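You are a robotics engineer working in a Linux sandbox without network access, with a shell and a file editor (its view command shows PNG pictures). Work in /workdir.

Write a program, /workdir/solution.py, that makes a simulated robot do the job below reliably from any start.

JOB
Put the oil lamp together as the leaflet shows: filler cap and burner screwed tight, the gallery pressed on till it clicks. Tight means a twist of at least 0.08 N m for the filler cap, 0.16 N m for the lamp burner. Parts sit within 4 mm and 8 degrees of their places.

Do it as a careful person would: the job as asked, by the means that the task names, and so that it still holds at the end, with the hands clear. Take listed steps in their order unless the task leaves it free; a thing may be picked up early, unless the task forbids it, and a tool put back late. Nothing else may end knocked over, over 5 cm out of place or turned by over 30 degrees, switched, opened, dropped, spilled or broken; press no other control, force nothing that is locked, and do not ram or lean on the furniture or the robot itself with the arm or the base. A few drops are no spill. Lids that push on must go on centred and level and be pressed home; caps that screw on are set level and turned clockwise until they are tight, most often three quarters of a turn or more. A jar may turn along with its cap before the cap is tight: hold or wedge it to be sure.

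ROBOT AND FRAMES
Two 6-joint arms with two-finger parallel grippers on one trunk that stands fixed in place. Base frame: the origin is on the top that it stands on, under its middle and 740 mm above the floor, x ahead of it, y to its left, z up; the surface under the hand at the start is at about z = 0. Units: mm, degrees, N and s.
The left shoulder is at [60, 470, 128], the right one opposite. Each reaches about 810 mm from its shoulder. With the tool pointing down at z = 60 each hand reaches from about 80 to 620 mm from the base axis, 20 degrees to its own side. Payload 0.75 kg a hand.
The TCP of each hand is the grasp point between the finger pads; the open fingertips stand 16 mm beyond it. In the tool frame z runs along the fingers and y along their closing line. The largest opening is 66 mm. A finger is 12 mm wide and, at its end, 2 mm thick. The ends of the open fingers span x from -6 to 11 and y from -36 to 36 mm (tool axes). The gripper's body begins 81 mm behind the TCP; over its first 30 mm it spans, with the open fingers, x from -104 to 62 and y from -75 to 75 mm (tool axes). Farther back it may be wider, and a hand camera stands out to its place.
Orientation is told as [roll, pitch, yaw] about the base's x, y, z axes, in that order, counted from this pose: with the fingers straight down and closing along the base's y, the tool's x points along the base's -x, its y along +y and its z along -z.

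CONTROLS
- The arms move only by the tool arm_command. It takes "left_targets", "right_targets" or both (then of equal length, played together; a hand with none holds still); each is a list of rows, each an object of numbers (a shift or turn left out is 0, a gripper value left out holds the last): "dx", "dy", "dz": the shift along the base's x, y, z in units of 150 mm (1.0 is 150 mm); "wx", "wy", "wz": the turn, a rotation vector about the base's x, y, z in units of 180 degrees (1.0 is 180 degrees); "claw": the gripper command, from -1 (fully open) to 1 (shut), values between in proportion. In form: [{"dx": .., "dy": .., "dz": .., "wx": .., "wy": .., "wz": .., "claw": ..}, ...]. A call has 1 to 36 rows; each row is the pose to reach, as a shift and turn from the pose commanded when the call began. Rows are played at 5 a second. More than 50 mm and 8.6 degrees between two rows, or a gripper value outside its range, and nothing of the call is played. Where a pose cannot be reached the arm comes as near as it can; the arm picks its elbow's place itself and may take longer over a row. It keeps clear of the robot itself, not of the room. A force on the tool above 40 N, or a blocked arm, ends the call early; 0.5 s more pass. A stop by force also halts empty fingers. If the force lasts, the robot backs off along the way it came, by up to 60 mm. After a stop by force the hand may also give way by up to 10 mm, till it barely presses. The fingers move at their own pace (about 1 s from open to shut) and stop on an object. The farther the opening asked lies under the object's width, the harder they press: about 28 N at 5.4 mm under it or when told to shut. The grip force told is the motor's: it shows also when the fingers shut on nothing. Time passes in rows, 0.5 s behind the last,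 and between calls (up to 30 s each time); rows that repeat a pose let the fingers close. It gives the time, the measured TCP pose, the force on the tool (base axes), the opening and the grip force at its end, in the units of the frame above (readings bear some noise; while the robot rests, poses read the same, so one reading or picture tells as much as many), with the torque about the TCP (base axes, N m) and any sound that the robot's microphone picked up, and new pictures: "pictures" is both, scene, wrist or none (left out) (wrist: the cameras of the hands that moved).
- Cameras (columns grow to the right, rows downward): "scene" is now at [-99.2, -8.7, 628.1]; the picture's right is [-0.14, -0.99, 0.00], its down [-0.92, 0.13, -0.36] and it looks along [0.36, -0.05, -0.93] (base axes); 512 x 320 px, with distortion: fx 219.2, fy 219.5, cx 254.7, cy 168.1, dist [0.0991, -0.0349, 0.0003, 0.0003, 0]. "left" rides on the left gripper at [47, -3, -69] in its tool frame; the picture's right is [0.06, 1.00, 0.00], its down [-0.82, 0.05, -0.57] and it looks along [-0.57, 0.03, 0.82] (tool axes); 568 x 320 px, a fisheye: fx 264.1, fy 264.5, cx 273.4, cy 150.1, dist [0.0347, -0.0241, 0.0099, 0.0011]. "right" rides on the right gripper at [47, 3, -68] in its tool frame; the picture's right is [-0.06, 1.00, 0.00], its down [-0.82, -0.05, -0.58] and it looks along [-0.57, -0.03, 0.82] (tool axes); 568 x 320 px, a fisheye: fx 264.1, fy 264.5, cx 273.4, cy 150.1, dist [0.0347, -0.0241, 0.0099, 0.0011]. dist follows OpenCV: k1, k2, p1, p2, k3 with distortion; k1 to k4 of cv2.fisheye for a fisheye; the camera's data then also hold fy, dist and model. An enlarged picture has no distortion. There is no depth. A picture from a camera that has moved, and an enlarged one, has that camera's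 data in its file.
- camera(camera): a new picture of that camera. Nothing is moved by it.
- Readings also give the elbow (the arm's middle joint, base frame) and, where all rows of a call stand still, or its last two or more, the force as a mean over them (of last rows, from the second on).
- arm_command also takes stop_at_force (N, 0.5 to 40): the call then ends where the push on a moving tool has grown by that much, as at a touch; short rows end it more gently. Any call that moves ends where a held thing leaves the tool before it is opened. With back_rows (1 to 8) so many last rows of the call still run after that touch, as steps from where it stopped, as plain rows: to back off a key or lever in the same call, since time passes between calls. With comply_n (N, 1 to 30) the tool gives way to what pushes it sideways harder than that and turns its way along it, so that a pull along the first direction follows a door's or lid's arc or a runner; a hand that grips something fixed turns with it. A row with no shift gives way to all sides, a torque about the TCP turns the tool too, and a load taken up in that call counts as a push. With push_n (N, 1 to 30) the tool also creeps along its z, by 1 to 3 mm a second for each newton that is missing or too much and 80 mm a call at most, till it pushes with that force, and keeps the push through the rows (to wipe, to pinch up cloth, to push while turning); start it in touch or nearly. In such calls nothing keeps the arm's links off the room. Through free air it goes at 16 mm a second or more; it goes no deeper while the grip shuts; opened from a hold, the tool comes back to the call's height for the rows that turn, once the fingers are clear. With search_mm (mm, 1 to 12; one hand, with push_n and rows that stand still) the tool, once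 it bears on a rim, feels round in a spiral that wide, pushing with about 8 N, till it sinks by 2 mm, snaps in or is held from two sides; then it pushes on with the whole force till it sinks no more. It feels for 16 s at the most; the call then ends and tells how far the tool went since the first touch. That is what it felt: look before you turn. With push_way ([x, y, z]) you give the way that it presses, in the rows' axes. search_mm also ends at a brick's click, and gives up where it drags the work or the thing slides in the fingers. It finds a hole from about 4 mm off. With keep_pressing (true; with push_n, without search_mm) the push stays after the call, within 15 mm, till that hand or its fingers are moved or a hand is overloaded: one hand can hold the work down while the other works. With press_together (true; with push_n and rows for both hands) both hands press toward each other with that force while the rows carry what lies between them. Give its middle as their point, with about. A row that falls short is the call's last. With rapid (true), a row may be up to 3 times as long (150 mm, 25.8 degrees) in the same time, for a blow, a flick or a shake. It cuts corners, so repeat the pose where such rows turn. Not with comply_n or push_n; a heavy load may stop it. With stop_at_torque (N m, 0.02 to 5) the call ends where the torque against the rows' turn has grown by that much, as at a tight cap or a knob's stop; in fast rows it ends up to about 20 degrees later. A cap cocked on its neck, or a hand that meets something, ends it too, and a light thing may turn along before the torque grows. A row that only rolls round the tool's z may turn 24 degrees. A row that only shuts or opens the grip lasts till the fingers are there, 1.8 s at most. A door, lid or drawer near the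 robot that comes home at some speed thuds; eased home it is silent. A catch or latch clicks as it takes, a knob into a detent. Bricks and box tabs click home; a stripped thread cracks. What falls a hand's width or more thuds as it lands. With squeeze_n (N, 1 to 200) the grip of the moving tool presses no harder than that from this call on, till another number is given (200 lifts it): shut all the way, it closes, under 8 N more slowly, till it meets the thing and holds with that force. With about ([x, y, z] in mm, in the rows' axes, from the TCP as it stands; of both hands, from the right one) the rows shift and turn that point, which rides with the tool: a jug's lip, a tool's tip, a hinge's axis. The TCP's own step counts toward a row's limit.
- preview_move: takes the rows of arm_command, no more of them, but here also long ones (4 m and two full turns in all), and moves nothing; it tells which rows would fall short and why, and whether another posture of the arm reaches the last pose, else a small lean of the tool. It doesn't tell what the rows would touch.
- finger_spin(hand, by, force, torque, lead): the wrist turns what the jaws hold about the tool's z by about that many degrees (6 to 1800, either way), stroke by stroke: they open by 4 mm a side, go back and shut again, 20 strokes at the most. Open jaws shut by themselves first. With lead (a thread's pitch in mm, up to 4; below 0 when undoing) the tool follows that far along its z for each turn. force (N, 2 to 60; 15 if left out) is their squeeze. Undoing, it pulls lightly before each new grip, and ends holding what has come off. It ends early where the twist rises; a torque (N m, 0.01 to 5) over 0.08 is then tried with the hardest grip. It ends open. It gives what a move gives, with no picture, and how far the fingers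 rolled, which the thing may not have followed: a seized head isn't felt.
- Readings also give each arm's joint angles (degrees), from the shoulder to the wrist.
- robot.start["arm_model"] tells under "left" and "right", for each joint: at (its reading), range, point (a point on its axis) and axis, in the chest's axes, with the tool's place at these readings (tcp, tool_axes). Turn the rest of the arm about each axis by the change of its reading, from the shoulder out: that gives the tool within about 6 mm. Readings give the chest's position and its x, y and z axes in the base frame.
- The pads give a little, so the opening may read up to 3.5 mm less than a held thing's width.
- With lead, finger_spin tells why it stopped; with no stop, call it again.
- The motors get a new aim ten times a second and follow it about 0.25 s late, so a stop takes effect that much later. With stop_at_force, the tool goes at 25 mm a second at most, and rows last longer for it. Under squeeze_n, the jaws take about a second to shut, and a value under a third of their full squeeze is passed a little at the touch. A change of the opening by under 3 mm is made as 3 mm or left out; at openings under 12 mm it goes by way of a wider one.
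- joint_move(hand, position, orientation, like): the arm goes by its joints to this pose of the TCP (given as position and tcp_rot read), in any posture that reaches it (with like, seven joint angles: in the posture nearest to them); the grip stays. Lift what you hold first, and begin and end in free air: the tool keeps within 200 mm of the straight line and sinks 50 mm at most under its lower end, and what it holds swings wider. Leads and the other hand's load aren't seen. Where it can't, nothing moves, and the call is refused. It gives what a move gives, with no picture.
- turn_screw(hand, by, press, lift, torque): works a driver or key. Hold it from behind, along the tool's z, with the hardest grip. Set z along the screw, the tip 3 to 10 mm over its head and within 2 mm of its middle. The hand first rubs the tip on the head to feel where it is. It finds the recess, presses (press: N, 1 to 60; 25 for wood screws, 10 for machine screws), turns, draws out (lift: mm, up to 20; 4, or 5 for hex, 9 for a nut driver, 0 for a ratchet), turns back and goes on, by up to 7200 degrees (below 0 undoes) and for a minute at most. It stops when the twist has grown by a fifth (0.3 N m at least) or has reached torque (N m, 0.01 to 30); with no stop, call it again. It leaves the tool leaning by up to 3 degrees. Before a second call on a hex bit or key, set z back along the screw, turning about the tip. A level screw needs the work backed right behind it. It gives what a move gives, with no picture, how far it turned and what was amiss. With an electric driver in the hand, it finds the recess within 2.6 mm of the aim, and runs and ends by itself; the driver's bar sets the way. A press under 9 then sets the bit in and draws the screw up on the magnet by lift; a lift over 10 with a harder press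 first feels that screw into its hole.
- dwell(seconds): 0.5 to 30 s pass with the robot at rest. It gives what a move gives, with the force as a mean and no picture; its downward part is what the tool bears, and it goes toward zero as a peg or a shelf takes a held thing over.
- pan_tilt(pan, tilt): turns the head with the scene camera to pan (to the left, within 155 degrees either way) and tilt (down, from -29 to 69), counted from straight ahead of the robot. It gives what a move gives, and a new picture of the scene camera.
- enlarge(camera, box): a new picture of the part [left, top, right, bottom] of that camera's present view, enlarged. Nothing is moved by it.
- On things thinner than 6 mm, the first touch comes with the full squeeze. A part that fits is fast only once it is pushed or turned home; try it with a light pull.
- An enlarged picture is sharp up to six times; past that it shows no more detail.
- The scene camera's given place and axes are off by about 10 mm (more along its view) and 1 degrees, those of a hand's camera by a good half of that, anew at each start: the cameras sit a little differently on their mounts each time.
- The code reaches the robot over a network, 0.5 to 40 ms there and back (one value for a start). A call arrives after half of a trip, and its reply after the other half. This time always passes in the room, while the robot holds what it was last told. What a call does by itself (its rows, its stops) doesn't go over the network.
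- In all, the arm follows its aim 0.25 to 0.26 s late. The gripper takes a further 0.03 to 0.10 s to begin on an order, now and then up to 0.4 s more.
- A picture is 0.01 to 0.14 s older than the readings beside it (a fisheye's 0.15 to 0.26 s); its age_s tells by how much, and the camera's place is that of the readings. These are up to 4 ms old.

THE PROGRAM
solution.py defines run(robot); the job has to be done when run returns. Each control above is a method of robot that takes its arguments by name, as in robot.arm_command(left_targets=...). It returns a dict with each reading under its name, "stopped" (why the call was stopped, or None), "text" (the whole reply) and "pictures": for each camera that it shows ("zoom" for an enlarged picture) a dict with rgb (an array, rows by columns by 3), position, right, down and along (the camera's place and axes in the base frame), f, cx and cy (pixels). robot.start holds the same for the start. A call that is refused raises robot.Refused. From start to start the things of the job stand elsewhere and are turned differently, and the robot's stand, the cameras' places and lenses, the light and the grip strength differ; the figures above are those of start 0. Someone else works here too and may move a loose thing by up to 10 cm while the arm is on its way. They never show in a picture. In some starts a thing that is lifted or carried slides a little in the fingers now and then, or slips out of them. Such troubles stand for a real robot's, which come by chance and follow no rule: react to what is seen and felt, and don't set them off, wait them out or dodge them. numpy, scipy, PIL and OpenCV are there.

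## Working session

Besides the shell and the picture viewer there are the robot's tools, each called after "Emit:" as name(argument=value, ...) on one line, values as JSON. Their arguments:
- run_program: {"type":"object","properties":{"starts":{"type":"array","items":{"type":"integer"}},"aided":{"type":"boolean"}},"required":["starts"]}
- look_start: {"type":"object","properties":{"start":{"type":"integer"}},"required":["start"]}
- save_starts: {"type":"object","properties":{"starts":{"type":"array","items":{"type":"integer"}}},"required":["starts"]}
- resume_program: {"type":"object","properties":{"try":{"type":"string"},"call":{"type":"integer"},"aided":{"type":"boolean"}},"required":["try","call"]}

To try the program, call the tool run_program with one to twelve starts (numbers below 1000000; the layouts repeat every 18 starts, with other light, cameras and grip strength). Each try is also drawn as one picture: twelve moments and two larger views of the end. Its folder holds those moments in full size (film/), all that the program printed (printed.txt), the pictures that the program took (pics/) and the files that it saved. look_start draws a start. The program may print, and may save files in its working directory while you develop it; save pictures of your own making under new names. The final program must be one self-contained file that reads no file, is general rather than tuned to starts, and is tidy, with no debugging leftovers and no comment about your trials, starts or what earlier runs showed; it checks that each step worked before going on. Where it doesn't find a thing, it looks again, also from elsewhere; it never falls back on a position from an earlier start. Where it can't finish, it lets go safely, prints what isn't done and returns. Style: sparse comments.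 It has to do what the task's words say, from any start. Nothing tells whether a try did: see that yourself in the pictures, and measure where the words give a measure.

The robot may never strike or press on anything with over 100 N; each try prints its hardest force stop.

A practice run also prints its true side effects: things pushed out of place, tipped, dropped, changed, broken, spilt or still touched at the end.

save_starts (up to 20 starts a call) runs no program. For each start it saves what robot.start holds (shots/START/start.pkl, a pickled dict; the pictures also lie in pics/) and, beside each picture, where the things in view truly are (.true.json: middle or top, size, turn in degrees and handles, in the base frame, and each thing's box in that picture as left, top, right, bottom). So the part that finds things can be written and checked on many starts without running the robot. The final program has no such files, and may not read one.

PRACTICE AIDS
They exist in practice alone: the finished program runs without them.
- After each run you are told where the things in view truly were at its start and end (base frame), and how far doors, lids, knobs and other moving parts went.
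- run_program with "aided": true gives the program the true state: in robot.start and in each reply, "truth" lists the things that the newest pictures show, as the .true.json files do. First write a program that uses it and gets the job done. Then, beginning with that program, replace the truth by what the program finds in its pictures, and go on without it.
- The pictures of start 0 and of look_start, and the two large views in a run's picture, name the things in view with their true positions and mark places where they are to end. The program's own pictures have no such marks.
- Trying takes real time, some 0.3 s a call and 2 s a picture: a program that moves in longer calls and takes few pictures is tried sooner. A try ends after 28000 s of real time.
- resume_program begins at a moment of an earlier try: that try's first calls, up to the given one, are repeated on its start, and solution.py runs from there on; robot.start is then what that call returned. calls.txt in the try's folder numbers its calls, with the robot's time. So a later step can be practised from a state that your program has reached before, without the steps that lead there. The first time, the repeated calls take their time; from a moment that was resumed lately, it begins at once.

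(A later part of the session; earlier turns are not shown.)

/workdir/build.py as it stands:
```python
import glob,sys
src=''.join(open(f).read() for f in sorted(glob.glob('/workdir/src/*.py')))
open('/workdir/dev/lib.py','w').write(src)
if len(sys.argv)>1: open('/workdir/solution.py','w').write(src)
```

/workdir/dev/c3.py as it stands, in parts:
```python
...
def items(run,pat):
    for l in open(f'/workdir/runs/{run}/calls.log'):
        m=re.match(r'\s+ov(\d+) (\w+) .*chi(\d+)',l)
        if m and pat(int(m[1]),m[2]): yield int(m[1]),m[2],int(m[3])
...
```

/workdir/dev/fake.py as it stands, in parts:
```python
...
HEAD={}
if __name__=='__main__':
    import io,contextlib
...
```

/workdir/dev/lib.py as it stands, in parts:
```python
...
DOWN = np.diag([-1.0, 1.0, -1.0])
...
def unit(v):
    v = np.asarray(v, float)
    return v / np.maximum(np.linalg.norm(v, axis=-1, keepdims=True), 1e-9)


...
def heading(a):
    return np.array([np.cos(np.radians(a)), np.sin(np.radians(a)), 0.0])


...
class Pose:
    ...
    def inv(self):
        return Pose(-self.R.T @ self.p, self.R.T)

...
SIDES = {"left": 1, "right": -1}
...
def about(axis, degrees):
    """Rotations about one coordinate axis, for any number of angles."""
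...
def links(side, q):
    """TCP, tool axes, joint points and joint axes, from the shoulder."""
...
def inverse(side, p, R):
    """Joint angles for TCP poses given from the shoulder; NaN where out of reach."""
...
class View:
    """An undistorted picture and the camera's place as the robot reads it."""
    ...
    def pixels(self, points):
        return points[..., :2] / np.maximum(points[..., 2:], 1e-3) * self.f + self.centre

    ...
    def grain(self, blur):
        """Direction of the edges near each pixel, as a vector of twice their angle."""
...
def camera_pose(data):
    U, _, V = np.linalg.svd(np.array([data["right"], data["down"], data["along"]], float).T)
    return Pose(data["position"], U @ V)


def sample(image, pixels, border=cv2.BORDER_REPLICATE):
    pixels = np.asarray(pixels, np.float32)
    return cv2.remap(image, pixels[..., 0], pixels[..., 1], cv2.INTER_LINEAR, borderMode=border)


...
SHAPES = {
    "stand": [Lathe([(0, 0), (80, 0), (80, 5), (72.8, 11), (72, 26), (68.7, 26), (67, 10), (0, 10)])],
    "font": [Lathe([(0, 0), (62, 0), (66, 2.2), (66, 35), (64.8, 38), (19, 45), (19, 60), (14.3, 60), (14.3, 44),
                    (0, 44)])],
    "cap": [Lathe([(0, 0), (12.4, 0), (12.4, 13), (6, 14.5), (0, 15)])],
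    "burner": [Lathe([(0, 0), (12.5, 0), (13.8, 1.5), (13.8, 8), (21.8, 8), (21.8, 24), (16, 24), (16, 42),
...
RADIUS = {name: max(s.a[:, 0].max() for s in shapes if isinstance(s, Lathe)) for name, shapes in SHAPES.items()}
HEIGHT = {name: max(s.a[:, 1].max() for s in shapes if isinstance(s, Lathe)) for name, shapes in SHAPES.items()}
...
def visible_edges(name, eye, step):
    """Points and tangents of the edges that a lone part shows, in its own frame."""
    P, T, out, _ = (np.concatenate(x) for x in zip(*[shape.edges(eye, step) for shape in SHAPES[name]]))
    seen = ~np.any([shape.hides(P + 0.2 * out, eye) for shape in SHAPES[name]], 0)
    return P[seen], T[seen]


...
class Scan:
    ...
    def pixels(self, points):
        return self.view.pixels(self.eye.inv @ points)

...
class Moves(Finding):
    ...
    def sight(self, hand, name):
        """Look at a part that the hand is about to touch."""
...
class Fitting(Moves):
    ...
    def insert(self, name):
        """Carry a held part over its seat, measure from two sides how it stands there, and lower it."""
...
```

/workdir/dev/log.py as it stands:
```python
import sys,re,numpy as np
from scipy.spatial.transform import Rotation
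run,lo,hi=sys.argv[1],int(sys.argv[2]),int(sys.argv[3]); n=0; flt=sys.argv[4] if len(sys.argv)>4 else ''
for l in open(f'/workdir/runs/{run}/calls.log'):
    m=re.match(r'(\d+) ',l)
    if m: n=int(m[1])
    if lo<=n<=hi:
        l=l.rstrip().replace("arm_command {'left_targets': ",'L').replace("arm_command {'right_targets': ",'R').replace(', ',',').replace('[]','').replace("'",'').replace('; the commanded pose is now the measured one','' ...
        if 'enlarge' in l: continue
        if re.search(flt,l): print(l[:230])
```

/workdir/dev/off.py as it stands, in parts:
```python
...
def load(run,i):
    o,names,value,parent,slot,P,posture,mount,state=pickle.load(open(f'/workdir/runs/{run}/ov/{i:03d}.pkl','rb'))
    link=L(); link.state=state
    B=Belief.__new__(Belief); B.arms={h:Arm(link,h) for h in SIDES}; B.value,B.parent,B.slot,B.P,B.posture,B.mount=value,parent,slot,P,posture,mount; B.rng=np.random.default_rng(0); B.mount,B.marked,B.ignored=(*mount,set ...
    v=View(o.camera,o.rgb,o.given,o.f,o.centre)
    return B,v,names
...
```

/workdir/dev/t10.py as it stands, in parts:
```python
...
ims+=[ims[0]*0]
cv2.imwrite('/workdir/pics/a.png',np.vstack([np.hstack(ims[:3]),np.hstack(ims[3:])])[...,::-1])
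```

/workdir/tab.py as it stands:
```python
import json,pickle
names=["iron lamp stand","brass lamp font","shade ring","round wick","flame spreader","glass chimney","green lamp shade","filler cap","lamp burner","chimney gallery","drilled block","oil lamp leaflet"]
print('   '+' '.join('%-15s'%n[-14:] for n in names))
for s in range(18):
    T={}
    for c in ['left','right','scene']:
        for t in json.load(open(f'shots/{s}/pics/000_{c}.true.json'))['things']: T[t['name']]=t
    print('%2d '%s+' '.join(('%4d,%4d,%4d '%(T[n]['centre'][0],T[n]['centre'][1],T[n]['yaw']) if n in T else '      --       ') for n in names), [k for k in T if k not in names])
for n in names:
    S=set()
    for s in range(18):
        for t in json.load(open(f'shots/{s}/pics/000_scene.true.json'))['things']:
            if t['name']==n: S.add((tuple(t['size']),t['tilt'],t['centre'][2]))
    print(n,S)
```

View /workdir/runs/047_start20/film.png

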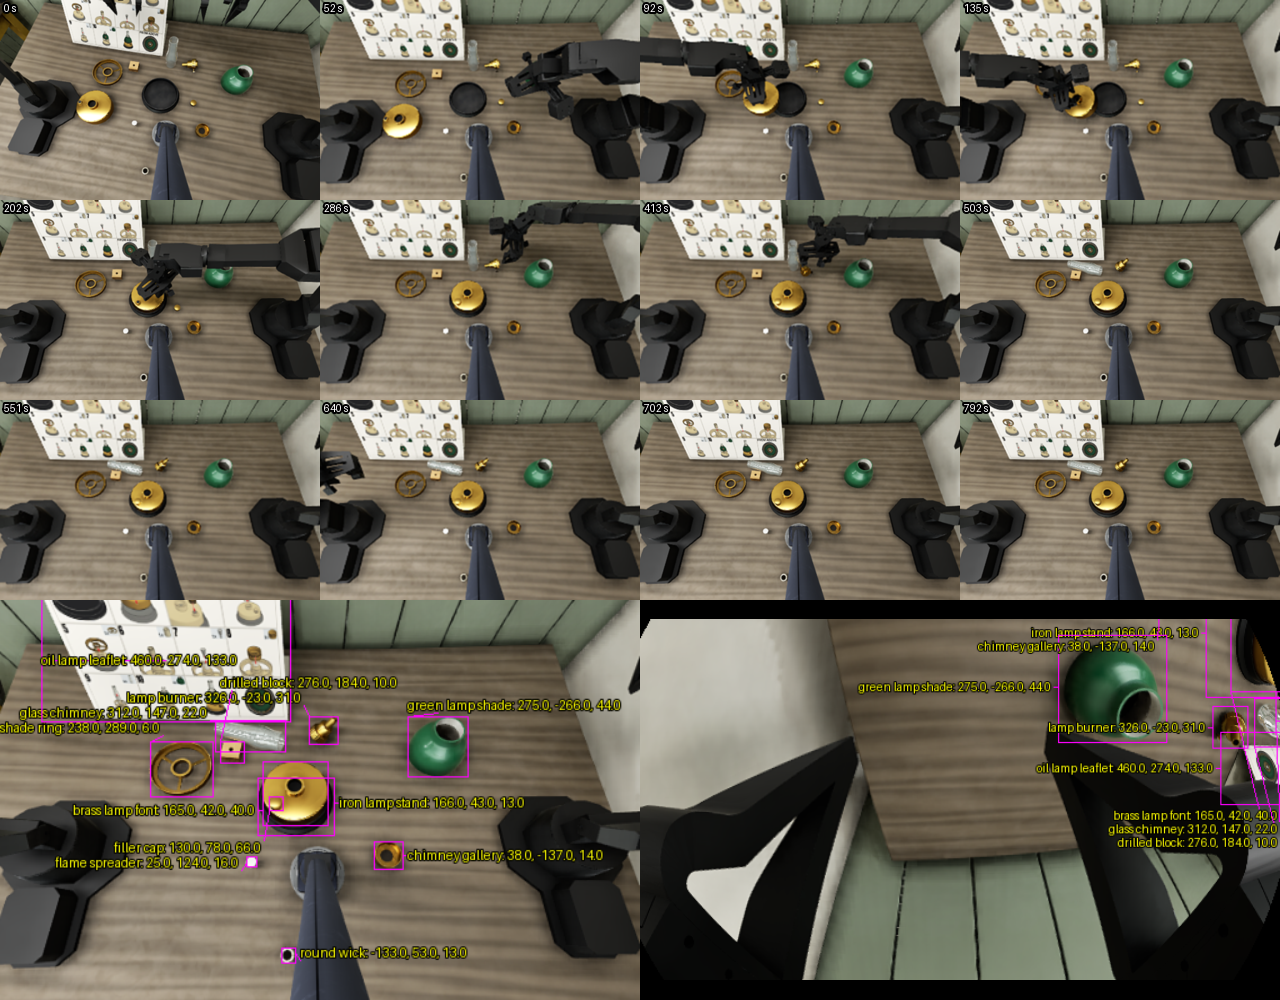

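```bash
cd /workdir && python3 dev/log.py 047_start20 300 402 | cut -c1-200 | grep -v '^   ov' | head -90
```

```text
# grasp burner right 118
302 R23} 413.0 [285.9,-47.9,83.6] [10.8,-12.4,16.3] F [1.4,1.6,3.9] T [-0.22,0.15,-0.02] o 65.9 0.0 
305 R11} 416.3 [288.8,-36.6,48.6] [11.3,-12.2,17.7] F [-3.5,-5.9,1.4] T [-0.28,0.08,-0.03] o 57.9 0.0 
307 R1} 417.6 [290.0,-36.5,47.1] [11.3,-12.2,17.7] F [-3.9,-5.9,0.2] T [-0.02,0.05,-0.03] o 57.9 0.1 
308 R1} 418.3 [290.7,-36.0,45.2] [11.0,-12.1,17.8] F [-4.0,-7.9,0.2] T [0.11,-0.01,0.02] o 57.9 0.0 
309 R1} 419.1 [290.8,-36.4,43.3] [10.9,-12.0,17.9] F [-3.1,-5.8,1.9] T [-0.18,0.12,0.04] o 57.9 0.0 
310 R1} 419.8 [291.0,-36.3,40.7] [10.8,-11.8,17.5] F [-4.0,-6.2,1.8] T [-0.23,0.15,-0.01] o 57.9 0.0 
311 R1} 420.5 [291.4,-36.0,38.9] [10.8,-11.8,17.4] F [-3.3,-7.4,0.7] T [-0.24,0.14,-0.03] o 57.9 0.1 
312 R1} 421.2 [292.7,-33.1,38.9] [11.3,-12.5,17.3] F [-2.0,-4.1,2.7] T [-0.22,0.18,-0.03] o 57.9 0.1 
313 R1} 422.0 [292.2,-32.7,37.6] [11.2,-12.6,17.5] F [0.4,-1.7,2.2] T [-0.17,0.15,-0.06] o 57.9 0.1 
314 R1} 422.7 [291.2,-32.2,35.8] [11.1,-12.4,17.5] F [-0.8,-1.5,2.2] T [-0.13,0.02,0.02] o 57.9 0.0 
315 R1} 423.4 [291.5,-32.0,34.3] [11.1,-12.4,17.5] F [1.2,0.3,3.8] T [-0.25,0.04,-0.01] o 57.9 0.0 
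316 R1} 424.1 [290.5,-32.1,33.1] [11.2,-12.2,17.9] F [0.2,1.7,4.1] T [-0.26,0.12,0.06] o 57.9 0.1 
317 R1} 424.8 [290.4,-31.8,30.7] [11.2,-12.2,17.9] F [-0.3,1.3,4.1] T [-0.29,0.08,-0.03] o 57.9 0.1 
318 R2,squeeze_n: 200} 426.3 [290.6,-32.3,31.8] [11.0,-12.1,17.9] F [-3.3,-7.0,-0.8] T [0.18,-0.15,0.0] o 42.6 25.3 
319 R25} 432.2 [293.9,-32.4,193.7] [10.5,-12.5,16.1] F [-2.5,-2.8,-3.1] T [0.22,-0.12,0.02] o 0.0 19.7 [stopped in row 25 (right hand): the held thing left the tool]
# recover 78  attempt |     self.fetch(name) |     ~~~~~~~~~~^^^^^^ |   File "/workdir/dev/lib.py",line 1963,in fetch |     self.relay(name,tilts,rise) |     ~~~~~~~~~~^^^^^^^^^^^^^^^^^^^ |   File "/w
320 L1} 432.9 [211.0,459.5,271.1] [-0.1,-0.3,-5.3] F [1.3,-0.7,1.5] T [-0.02,-0.03,0.05] o 65.9 0.0 
321 R1} 433.7 [294.1,-32.3,194.6] [10.6,-12.7,16.1] F [2.6,3.2,-1.8] T [-0.23,0.08,0.02] o 0.0 19.8 
322 R2} 434.6 [295.0,-31.5,196.7] [10.8,-13.0,16.1] F [0.1,-0.8,-4.1] T [0.19,-0.04,0.01] o 16.0 0.1 
324 R14} 438.5 [208.6,-467.1,279.6] [-3.2,-2.3,-0.8] F [4.7,2.0,3.6] T [0.07,-0.24,0.02] o 65.6 0.1 
325 pan_tilt {pan: 0.0,tilt: 69.0} 
332 R18} 445.9 [300.7,-41.2,264.1] [-0.1,-4.4,-16.9] F [-7.3,-14.5,-9.4] T [0.22,-0.05,0.07] o 65.6 0.0 
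334 R14} 450.3 [207.5,-469.3,268.4] [-5.0,-1.6,-1.2] F [4.3,1.3,2.7] T [0.02,-0.24,-0.02] o 65.6 0.0 
335 L19} 454.6 [-75.7,112.8,247.5] [-2.1,20.1,9.2] F [2.0,7.7,-3.6] T [0.2,-0.08,-0.08] o 65.9 0.0 
337 L15} 458.4 [215.7,456.0,271.9] [-0.2,0.2,-5.5] F [5.1,-0.7,4.3] T [-0.08,-0.23,0.01] o 65.9 0.0 
338 R19} 462.8 [-68.8,-104.6,247.0] [2.4,16.7,-14.7] F [2.1,-6.7,-4.0] T [-0.12,-0.08,0.03] o 65.6 0.0 
340 R16} 466.8 [207.6,-468.7,269.6] [-4.5,-1.4,-1.5] F [4.5,1.0,2.9] T [0.1,-0.27,-0.01] o 65.6 0.0 
341 L8} 468.9 [304.6,416.6,257.0] [0.1,-0.2,-5.6] F [-5.9,1.8,-3.8] T [-0.01,0.24,-0.01] o 65.9 0.0 
343 L5} 471.8 [215.1,456.7,270.0] [-0.2,-0.2,-5.6] F [5.1,-2.4,4.7] T [0.01,-0.23,0.06] o 65.9 0.0 
344 R8} 473.9 [301.6,-426.3,263.8] [-4.1,-1.7,-0.3] F [-3.9,-2.0,-2.4] T [-0.11,0.21,-0.03] o 65.6 0.0 
346 R5} 475.7 [208.4,-469.4,270.5] [-4.6,-1.5,-1.1] F [5.5,1.7,2.7] T [0.07,-0.26,0.04] o 65.6 0.0 
347 L14} 479.0 [173.1,161.9,247.4] [-2.0,19.8,-5.8] F [-4.3,7.6,-5.8] T [-0.21,-0.22,0.04] o 65.9 0.1 
349 L10} 482.1 [215.7,456.8,270.8] [-0.1,0.0,-5.8] F [5.9,-2.0,4.7] T [-0.05,-0.24,-0.04] o 65.9 0.1 
350 R14} 485.5 [179.6,-164.9,246.6] [-2.1,15.6,-1.6] F [-4.4,-6.9,-4.7] T [0.14,-0.18,-0.03] o 65.6 0.1 
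352 R10} 488.6 [208.0,-468.7,269.4] [-4.3,-1.1,-1.1] F [4.1,0.7,4.0] T [0.09,-0.22,-0.03] o 65.6 0.1 
353 L15} 492.1 [418.6,175.7,257.4] [-0.3,0.3,24.7] F [-10.8,9.4,-9.1] T [-0.16,-0.2,-0.01] o 65.9 0.1 
355 L11} 495.1 [215.7,456.9,271.0] [0.1,-0.4,-5.3] F [5.5,-1.1,4.4] T [-0.04,-0.25,0.03] o 65.9 0.0 
356 R15} 498.6 [419.5,-182.5,263.2] [-0.9,-4.5,-31.2] F [-6.8,-7.4,-4.8] T [0.02,-0.04,0.05] o 65.6 0.1 
358 R11} 502.0 [208.4,-468.2,270.8] [-4.2,-1.6,-1.2] F [5.6,1.7,2.7] T [0.01,-0.26,0.0] o 65.6 0.2 
359 pan_tilt {pan: 0.0,tilt: 69.0} 
366 pan_tilt {pan: 60.0,tilt: 69.0} 
373 pan_tilt {pan: 0.0,tilt: 69.0} 
374 R19} 515.4 [356.0,-26.0,172.7] [-0.5,15.8,-31.3] F [1.0,0.6,4.1] T [-0.16,0.15,0.1] o 65.6 0.1 
379 R15} 520.2 [208.7,-468.2,268.6] [-4.4,-1.2,-1.4] F [4.2,1.0,4.5] T [0.1,-0.24,0.0] o 65.6 0.1 
380 pan_tilt {pan: 0.0,tilt: 69.0} 
387 L16} 526.0 [294.9,146.2,223.9] [3.3,-34.7,-81.8] F [-5.1,6.6,-2.3] T [0.19,0.15,-0.07] o 65.9 0.1 
389 L14} 529.9 [-7.9,201.3,227.3] [3.8,-35.5,-141.6] F [1.0,-5.5,1.7] T [-0.16,0.05,0.13] o 65.9 0.1 
391 L20} 534.7 [216.0,457.7,269.3] [0.0,0.0,-5.7] F [0.5,-0.5,-5.4] T [-0.08,-0.22,-0.05] o 65.9 0.0 
392 R23} 539.8 [-6.0,-203.1,221.9] [-3.2,-32.0,136.4] F [1.0,-1.3,3.9] T [-0.23,-0.01,0.06] o 65.6 0.0 
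394 R20} 544.7 [208.0,-469.0,270.1] [-4.3,-1.6,-1.2] F [0.4,0.4,-5.4] T [0.1,-0.22,0.06] o 65.6 0.1 
395 L13} 547.9 [150.7,375.5,207.0] [1.2,-19.9,9.3] F [1.5,-3.7,4.8] T [0.22,0.13,0.07] o 65.9 0.0 
397 L10} 550.8 [214.3,457.3,269.2] [0.2,-0.2,-5.8] F [-4.2,-0.5,-5.9] T [0.06,-0.24,0.05] o 65.9 0.0 
398 R13} 553.1 [168.0,-395.2,226.8] [-6.0,-18.3,-13.9] F [1.9,-0.8,-1.0] T [-0.19,0.18,-0.04] o 65.6 0.1 [the right upper arm leant on something,up to 85 N,hardest press of base,trunk or arm so far: 7
# recover 83 ^^^^^^^^^^^^^^^^^^^^^^^^^^^^^^^^^^^^^^^^^^^^^^^^^ |   File "/workdir/dev/lib.py",line 1570,in locate |     for view in self.look_round(list(near)) if names else (): |                 ^^^^
399 L1} 553.9 [214.6,458.3,269.7] [0.1,-0.2,-5.7] F [0.6,-2.1,0.3] T [-0.04,-0.08,0.05] o 65.9 0.0 [the right upper arm leant on something,up to 19 N,hardest press of base,trunk or arm so far: 78 N,st
400 R1} 554.6 [168.2,-395.3,227.1] [-6.0,-18.4,-14.0] F [2.4,-3.5,-4.5] T [0.11,0.0,0.07] o 65.6 0.0 [the right upper arm leant on something,up to 5 N,hardest press of base,trunk or arm so far: 78 N,s
402 R8} 557.4 [208.4,-467.6,271.2] [-4.0,-1.4,-1.0] F [-4.2,0.3,-6.2] T [-0.03,-0.25,-0.03] o 65.6 0.1 [the right upper arm leant on something,up to 5 N,hardest press of base,trunk or arm so far: 78 N
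```

```bash
cd /workdir && cat > /tmp/a.py <<'E'
import sys; sys.path.insert(0,'dev')
from lib import *
np.set_printoptions(precision=0,suppress=True)
R=Rotation.from_euler("xyz",[-6.0,-18.3,-13.9],degrees=True).as_matrix()@DOWN
sh=np.array([60,-470,128]); q=inverse(-1,np.array([168,-395.2,226.8])-sh,R); print(q, links(-1,q)[2]+sh)
R=Rotation.from_euler("xyz",[-4.3,-1.6,-1.2],degrees=True).as_matrix()@DOWN
q=inverse(-1,np.array([208,-469,270])-sh,R); print(q, links(-1,q)[2]+sh)
# extreme elbow y over earlier full runs
import glob,pickle
for f in sorted(glob.glob('runs/04[1236]_*/moves.pkl')):
    lo={'left':0,'right':0}; xs=0
    with open(f,'rb') as h:
        while True:
            try: n,b,l,p,q,_,_=pickle.load(h)
            except EOFError: break
            s=SIDES[n]; e=links(s,p)[2][:,2]+[60,470*s,128]; lo[n]=max(lo[n],(e[:,1]*s).max()); xs=min(xs,e[:,0].min())
    print(f.split('/')[1],int(f.split('start')[1].split('/')[0])%18,{k:round(v) for k,v in lo.items()},round(xs))
E
python3 /tmp/a.py; ls runs/036_start18 runs/037_start27
```

```text
[ 65. -46. 129. -19.  99.  77.] [[  60. -470.  128.]
 [  60. -470.  128.]
 [ -16. -629.  378.]
 [ 112. -360.  416.]
 [ 112. -360.  416.]
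 [ 112. -360.  416.]]
[  6. -40. 116.  -5. 103.   7.] [[  60. -470.  128.]
 [  60. -470.  128.]
 [ -86. -487.  396.]
 [ 203. -454.  469.]
 [ 203. -454.  469.]
 [ 203. -454.  469.]]
042_start36 0 {'left': 545, 'right': 598} -91
042_start39 3 {'left': 576, 'right': 539} -86
042_start40 4 {'left': 569, 'right': 541} -100
042_start41 5 {'left': 541, 'right': 553} -81
042_start42 6 {'left': 539, 'right': 550} -88
042_start43 7 {'left': 552, 'right': 552} -83
042_start44 8 {'left': 563, 'right': 542} -84
042_start55 1 {'left': 620, 'right': 557} -84
043_start46 10 {'left': 547, 'right': 589} -87
043_start48 12 {'left': 545, 'right': 579} -100
043_start50 14 {'left': 534, 'right': 622} -81
043_start51 15 {'left': 574, 'right': 621} -91
043_start52 16 {'left': 574, 'right': 556} -92
043_start53 17 {'left': 559, 'right': 549} -88
043_start63 9 {'left': 587, 'right': 565} -91
043_start73 1 {'left': 619, 'right': 557} -84
runs/036_start18:
calls.log
calls.txt
film
film.png
moves.pkl
pics
printed.txt
solution.py
tiles.pkl

runs/037_start27:
calls.log
calls.txt
film
film.png
moves.pkl
pics
printed.txt
solution.py
tiles.pkl
```

```bash
cd /workdir && cat > /tmp/a.py <<'E'
import sys; sys.path.insert(0,'dev')
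from lib import *
import glob,pickle
ims=[]
for s in range(18,36):
    f=glob.glob(f'runs/03[67]_start{s}/tiles.pkl')[0]; tiles,truth,state=pickle.load(open(f,'rb'))
    if s==18: print({k:len(v) for k,v in tiles.items()})
    xs,ys=np.meshgrid(np.arange(900,-500,-6.),np.arange(1100,-1100,-6.),indexing='ij'); G=np.dstack([xs,ys,0*xs]); im=np.zeros(xs.shape+(3,),np.uint8)
    for pan in sorted(tiles,key=lambda p:-abs(p)):
        for t in tiles[pan]:
            if t.get('dist') is not None and np.any(t['dist']): continue
            e=camera_pose(t); Q=e.inv@G; u=Q[...,:2]/np.maximum(Q[...,2:],1)*t['f']+[t['cx'],t['cy']]
            ok=(Q[...,2]>1)&(u>=0).all(2)&(u<np.array(t['rgb'].shape[1::-1])-1).all(2); im[ok]=sample(t['rgb'],u)[ok]
    for y in (-800,-600,600,800): c=int((1100-y)/6); im[::3,c]=(255,0,0)
    cv2.putText(im,str(s%18),(2,15),0,.6,(255,255,0)); ims.append(im)
ims+=[ims[0]*0]*2
cv2.imwrite('pics/a.png',np.vstack([np.hstack(ims[i:i+4]) for i in range(0,20,4)])[...,::-1])
E
python3 /tmp/a.py
```

```text
{0: 6}
```

View /workdir/pics/a.png

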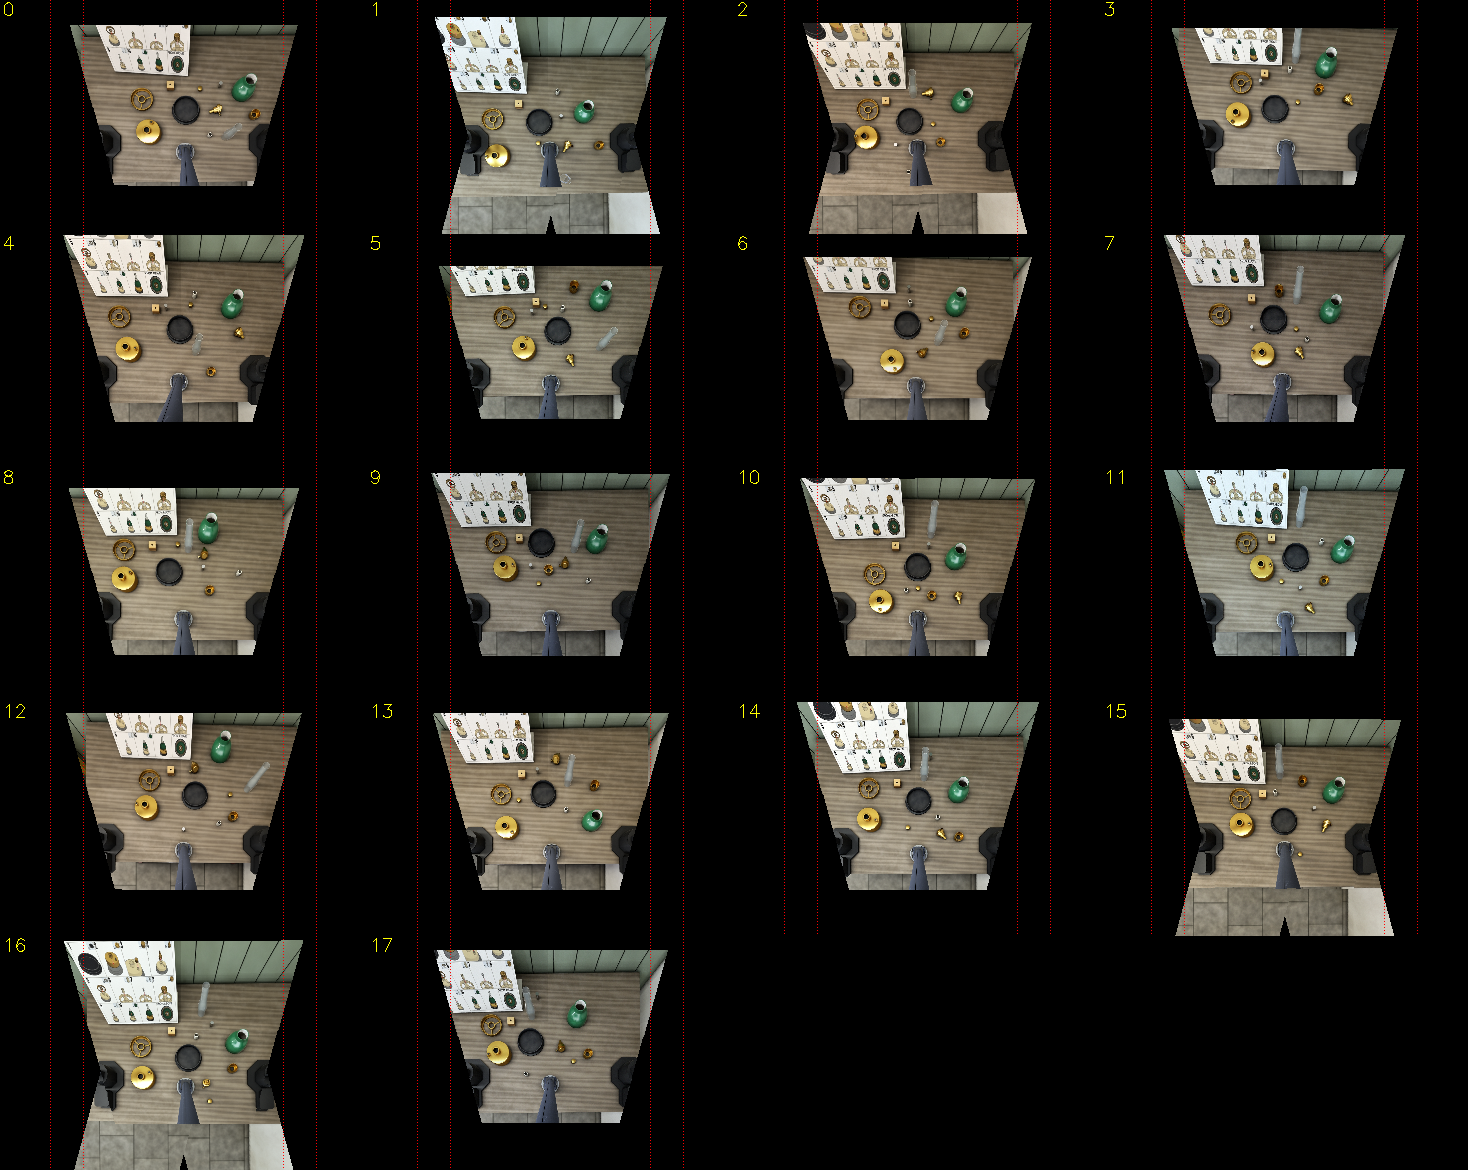

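```bash
cd /workdir
cat dev/fakeall.sh dev/t10.py; python3 tab.py | cut -c1-150 | head -22
cat > src/47_search.py <<'E'


# ---------------------------------------------------------------- finding a thing that lies anyhow

class Search:
    """Finds a part at any height and tilt, by how its edges and its colour fit several pictures at once."""

    def __init__(self, name, shots):
        self.name, self.middle = name, Z * HEIGHT[name] / 2
        self.size = np.hypot(RADIUS[name], HEIGHT[name] / 2)
        self.shots = shots
        edges = [visible_edges(name, self.middle + about(1, a) @ Z * 300, self.size / 16) for a in range(0, 181, 4)]
        picks = [np.linspace(0, len(P) - 1, 80).astype(int) for P, _ in edges]
        self.P = np.float32([P[pick] - self.middle for (P, _), pick in zip(edges, picks)])
        self.T = np.float32([T[pick] for (_, T), pick in zip(edges, picks)])
        profile = np.vstack([np.linspace(s.a, s.b, 4, endpoint=False, axis=1).reshape(-1, 2) for s in SHAPES[name]])
        rng = np.random.default_rng(0)
        picked = profile[rng.choice(len(profile), 24, p=profile[:, 0] / profile[:, 0].sum())]
        self.solid = np.float32([0.93 * (r * heading(137.5 * i) + z * Z - self.middle) for i, (r, z) in enumerate(picked)])
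        self.rng = rng

    def scores(self, centres, axes, blur, stride=1):
        total = []
        for view, eye, colour, fresh in self.shots:
            c, a = np.float32(eye.inv @ centres), np.float32(axes @ eye.R)
            cos = -(unit(c) * a).sum(1, keepdims=True)
            x = unit(-unit(c) - cos * a)
            F = np.float32(np.stack([x, np.cross(a, x), a], 1))
            k = np.round(np.degrees(np.arccos(cos[:, 0].clip(-1, 1))) / 4).astype(int)
            Q, T = c[:, None] + self.P[k, ::stride] @ F, self.T[k, ::stride] @ F
            t = T[..., :2] * Q[..., 2:] - Q[..., :2] * T[..., 2:]
            tx, ty = t[..., 0], t[..., 1]
            sigma = max(0.9, blur * view.f / np.median(c[:, 2]))
            g = sample(cv2.GaussianBlur(view.grain(0.5) * fresh[..., None], (0, 0), sigma), view.pixels(Q), cv2.BORDER_CONSTANT)
            edges = ((g[..., 0] * (ty * ty - tx * tx) - 2 * g[..., 1] * tx * ty) / (tx * tx + ty * ty + 1e-9)).mean(1)
            inside = sample(cv2.GaussianBlur(colour, (0, 0), sigma), view.pixels(c[:, None] + self.solid @ F), cv2.BORDER_CONSTANT)
            total.append([edges * max(1, sigma / 1.5) ** 0.7, inside.mean(1)])
        return np.array(total)
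E
cat > dev/t11.py <<'E'
import sys; sys.path.insert(0,'/workdir/dev')
from lib import *
import glob,pickle,time
np.set_printoptions(precision=2,suppress=True,linewidth=200)
def load(f):
    n,t,c,p,last,data=pickle.load(open(f,'rb')); out=[]
    for o,eye,poses,*rest in data: out.append((View(o.camera,o.rgb,o.given,o.f,o.centre),eye,poses,rest))
    return n,t,p,last,out
FILES=sorted(glob.glob('/workdir/runs/047_*/drop*.pkl'),key=lambda f:(list(SHAPES).index(f.split('_')[-1][:-4]),f))
if __name__=='__main__':
    ims=[]
    for f in FILES:
        n,t,p,last,D=load(f)
        v,eye=D[min(2,len(D)-1)][:2]; im=v.rgb.copy(); P,_=visible_edges(n,p.inv@eye.p,RADIUS[n]/8)
        for u in v.pixels(eye.inv@(p@P)): cv2.circle(im,tuple(int(x) for x in u),2,(255,0,255),-1)
        im=cv2.resize(im,(150,150),interpolation=cv2.INTER_AREA); cv2.putText(im,f"{len(ims)} {f.split('start')[1][:2]} t{t['tilt']} n{len(D)}",(1,12),0,.42,(255,255,0)); ims.append(im)
    ims+=[0*ims[0]]*(-len(ims)%10)
    cv2.imwrite('/workdir/pics/a.png',np.vstack([np.hstack(ims[i:i+10]) for i in range(0,len(ims),10)])[...,::-1])
E
python3 build.py && python3 dev/t11.py
```

```text
export OMP_NUM_THREADS=1 OPENBLAS_NUM_THREADS=1; cd /workdir
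(timeout 280 python3 dev/fake.py $1 0 1 2 3 4 5 6 7 8 > /tmp/f1 2>&1 & timeout 280 python3 dev/fake.py $1 9 10 11 12 13 14 15 16 17 > /tmp/f2 2>&1; wait); cat /tmp/f1 /tmp/f2 | cut -c1-260
import sys,json; sys.path.insert(0,'/workdir/dev')
from harness import *
def pic(run,n):
    d=json.load(open(f'/workdir/runs/{run}/pics/{n}_zoom.json')); rgb=cv2.imread(f'/workdir/runs/{run}/pics/{n}_zoom.png')[...,::-1]
    return View('left',rgb,camera_pose(d),d['f'],np.array([d['cx'],d['cy']]))
ims=[]
for run,n,name,pt,span in (('046_start130',142,'font',(280,80,50),100),('046_start130',144,'font',(280,80,50),100),('046_start136',818,'spreader',(190,80,30),100),('046_start136',818,'spreader',(180,88,10),40),('046_start136',805,'spreader',(180,88,10),30)):
    v=pic(run,n); s=Scan(v,v.given); t=time.time(); P=s.lookalikes(name,np.array(pt,float),span,np.zeros((0,3))); print(run,n,f'{time.time()-t:.1f}s')
    im=v.rgb.copy()
    for k,p in list(enumerate(P))[::-1]:
        if k<3:
            print('  ',p@(Z*HEIGHT[name]/2),round(angle(p.axis,Z)),round(bearing(p.axis)),round(s.edge_score(name,p),2))
            for u in s.pixels(p@visible_edges(name,p.inv@s.eye.p,RADIUS[name]/12)[0]).astype(int): cv2.circle(im,tuple(u.tolist()),1,((255,0,255),(0,255,255),(0,255,0))[k],-1)
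    ims.append(cv2.resize(im,(500,500)))
ims+=[ims[0]*0]
cv2.imwrite('/workdir/pics/a.png',np.vstack([np.hstack(ims[:3]),np.hstack(ims[3:])])[...,::-1])
   ron lamp stand  rass lamp font  shade ring      round wick      flame spreader  glass chimney   een lamp shade  filler cap      lamp burner     him
 0  244,  -6, -98   114, 200, -25   308, 244,-100    99,-141, -26   379,-199, 174    92,-231, -21   352,-330, 121   367, -88,  21   235,-176, 160   21
 1  175,  60, -88   -26, 303,  95   196, 338, -83   354, -52, -55   202, -69,  84  -159, -80,  72   227,-208,  96    49,  68,-126    22,-105,-152    3
 2  166,  43, -88    68, 289,  86   238, 289, -92  -133,  53, -58    25, 124, -21   328,  20,-177   275,-266, 145   150, -97,  52   323, -67, 148    3
 3  234,  68, -10   185, 272, 152   384, 269, -98   462, -13, 112   380, 152,-176   531, -45,-143   485,-220, 176   279, -64, 146   296,-360, -66   35
 4  315,  -9,  -2   190, 286, -93   390, 345,-162   518, -97,-116   437,  70,  85   185, -99,   0   445,-316, 104   464, -74,  97   292,-366, -66    6
 5  316, -46, -89   209, 153, -19   406, 272, -10   441, -75, -97   421, 104,  43   218,-294,  44   490,-294,  20   463,  26,  37   140,-124, -91   56
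 6  363,  50, -90   140, 133,-160   466, 326,-101   490,  31, 174   568,  39,  11   268,-129,-107   482,-237,-154   404, -92,  34   206, -40,  17   31
 7  368,  53, -91   156, 111,  78   394, 367, 173   251,-141,  10   308, 174, -96   486, -80,  97   412,-274, -15   316, -79,  13   176,-105, -83   52
 8  282,  84,-104   229, 334, -58   413, 348, -94   274,-322,-137   300,-112, -65   422, -28,  95   514,-144,  80   446,  33,-125   392,-114,  56   16
 9  456,  51, -98   299, 259, -83   466, 321, -11   225,-222,-151   312, 113, 122   422,-143,   9   452,-273, 106   215,  70, 150   338, -82,  50   29
10  313,   0, -90   102, 207, 179   270, 253,  12   172,  66,  39   430, -63, 136   512, -79, 130   358,-221,  89   188,  -2,  23   131,-242,-101   13
11  374, -63, -89   301, 133, -86   460, 227, -81   462,-214,  17   188, -85,-172   579, -85,   8   402,-330,  62   233,  22,-135    73,-149, -72   23
12  339, -66, -87   252, 219,  79   428, 209, -83   170,-211,-173   127,   2, -82   388,-389, -26   603,-218, 160   349,-281,-102   508, -53,  73   21
13  363,  50, -90   150, 267,-130   365, 310,-102   261, -88, -75   496,  84,-161   433, -99, -22   190,-243, 121   328, 201,  93   582, -30,  38   40
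14  326,   1, -87   206, 294,-104   409, 306, -95   221,-114,  26   589, -72,  17   476, -33,-139   375,-239, -44   164,  66, 124   123,-142, -73   10
15  175,   4, -79   145, 247, -91   308, 262, -91   342,  54, 119   245,-170, -65   453,  28, -69   344,-288,  65   -22, -92,  74   143,-246,-142   40
16  176, -17,-167    55, 244, -60   246, 265,-103   302, -65, -76   368,-153,-103   450, -96, -28   261,-297, -54   -80,-142, -90    20,-118,-120   11
17  259, 116, -93   186, 299, 107   364, 352, -91    65, 143, 134   524,  71,-133   419, 109, -30   403,-163,  -1   142,-140,-166   230, -59,  65   18
iron lamp stand {((160.0, 160.0, 26.0), 0, 13.0)}
brass lamp font {((132.0, 132.0, 60.0), 0, 30.0)}
shade ring {((126.0, 126.0, 12.0), 0, 6.0)}
```

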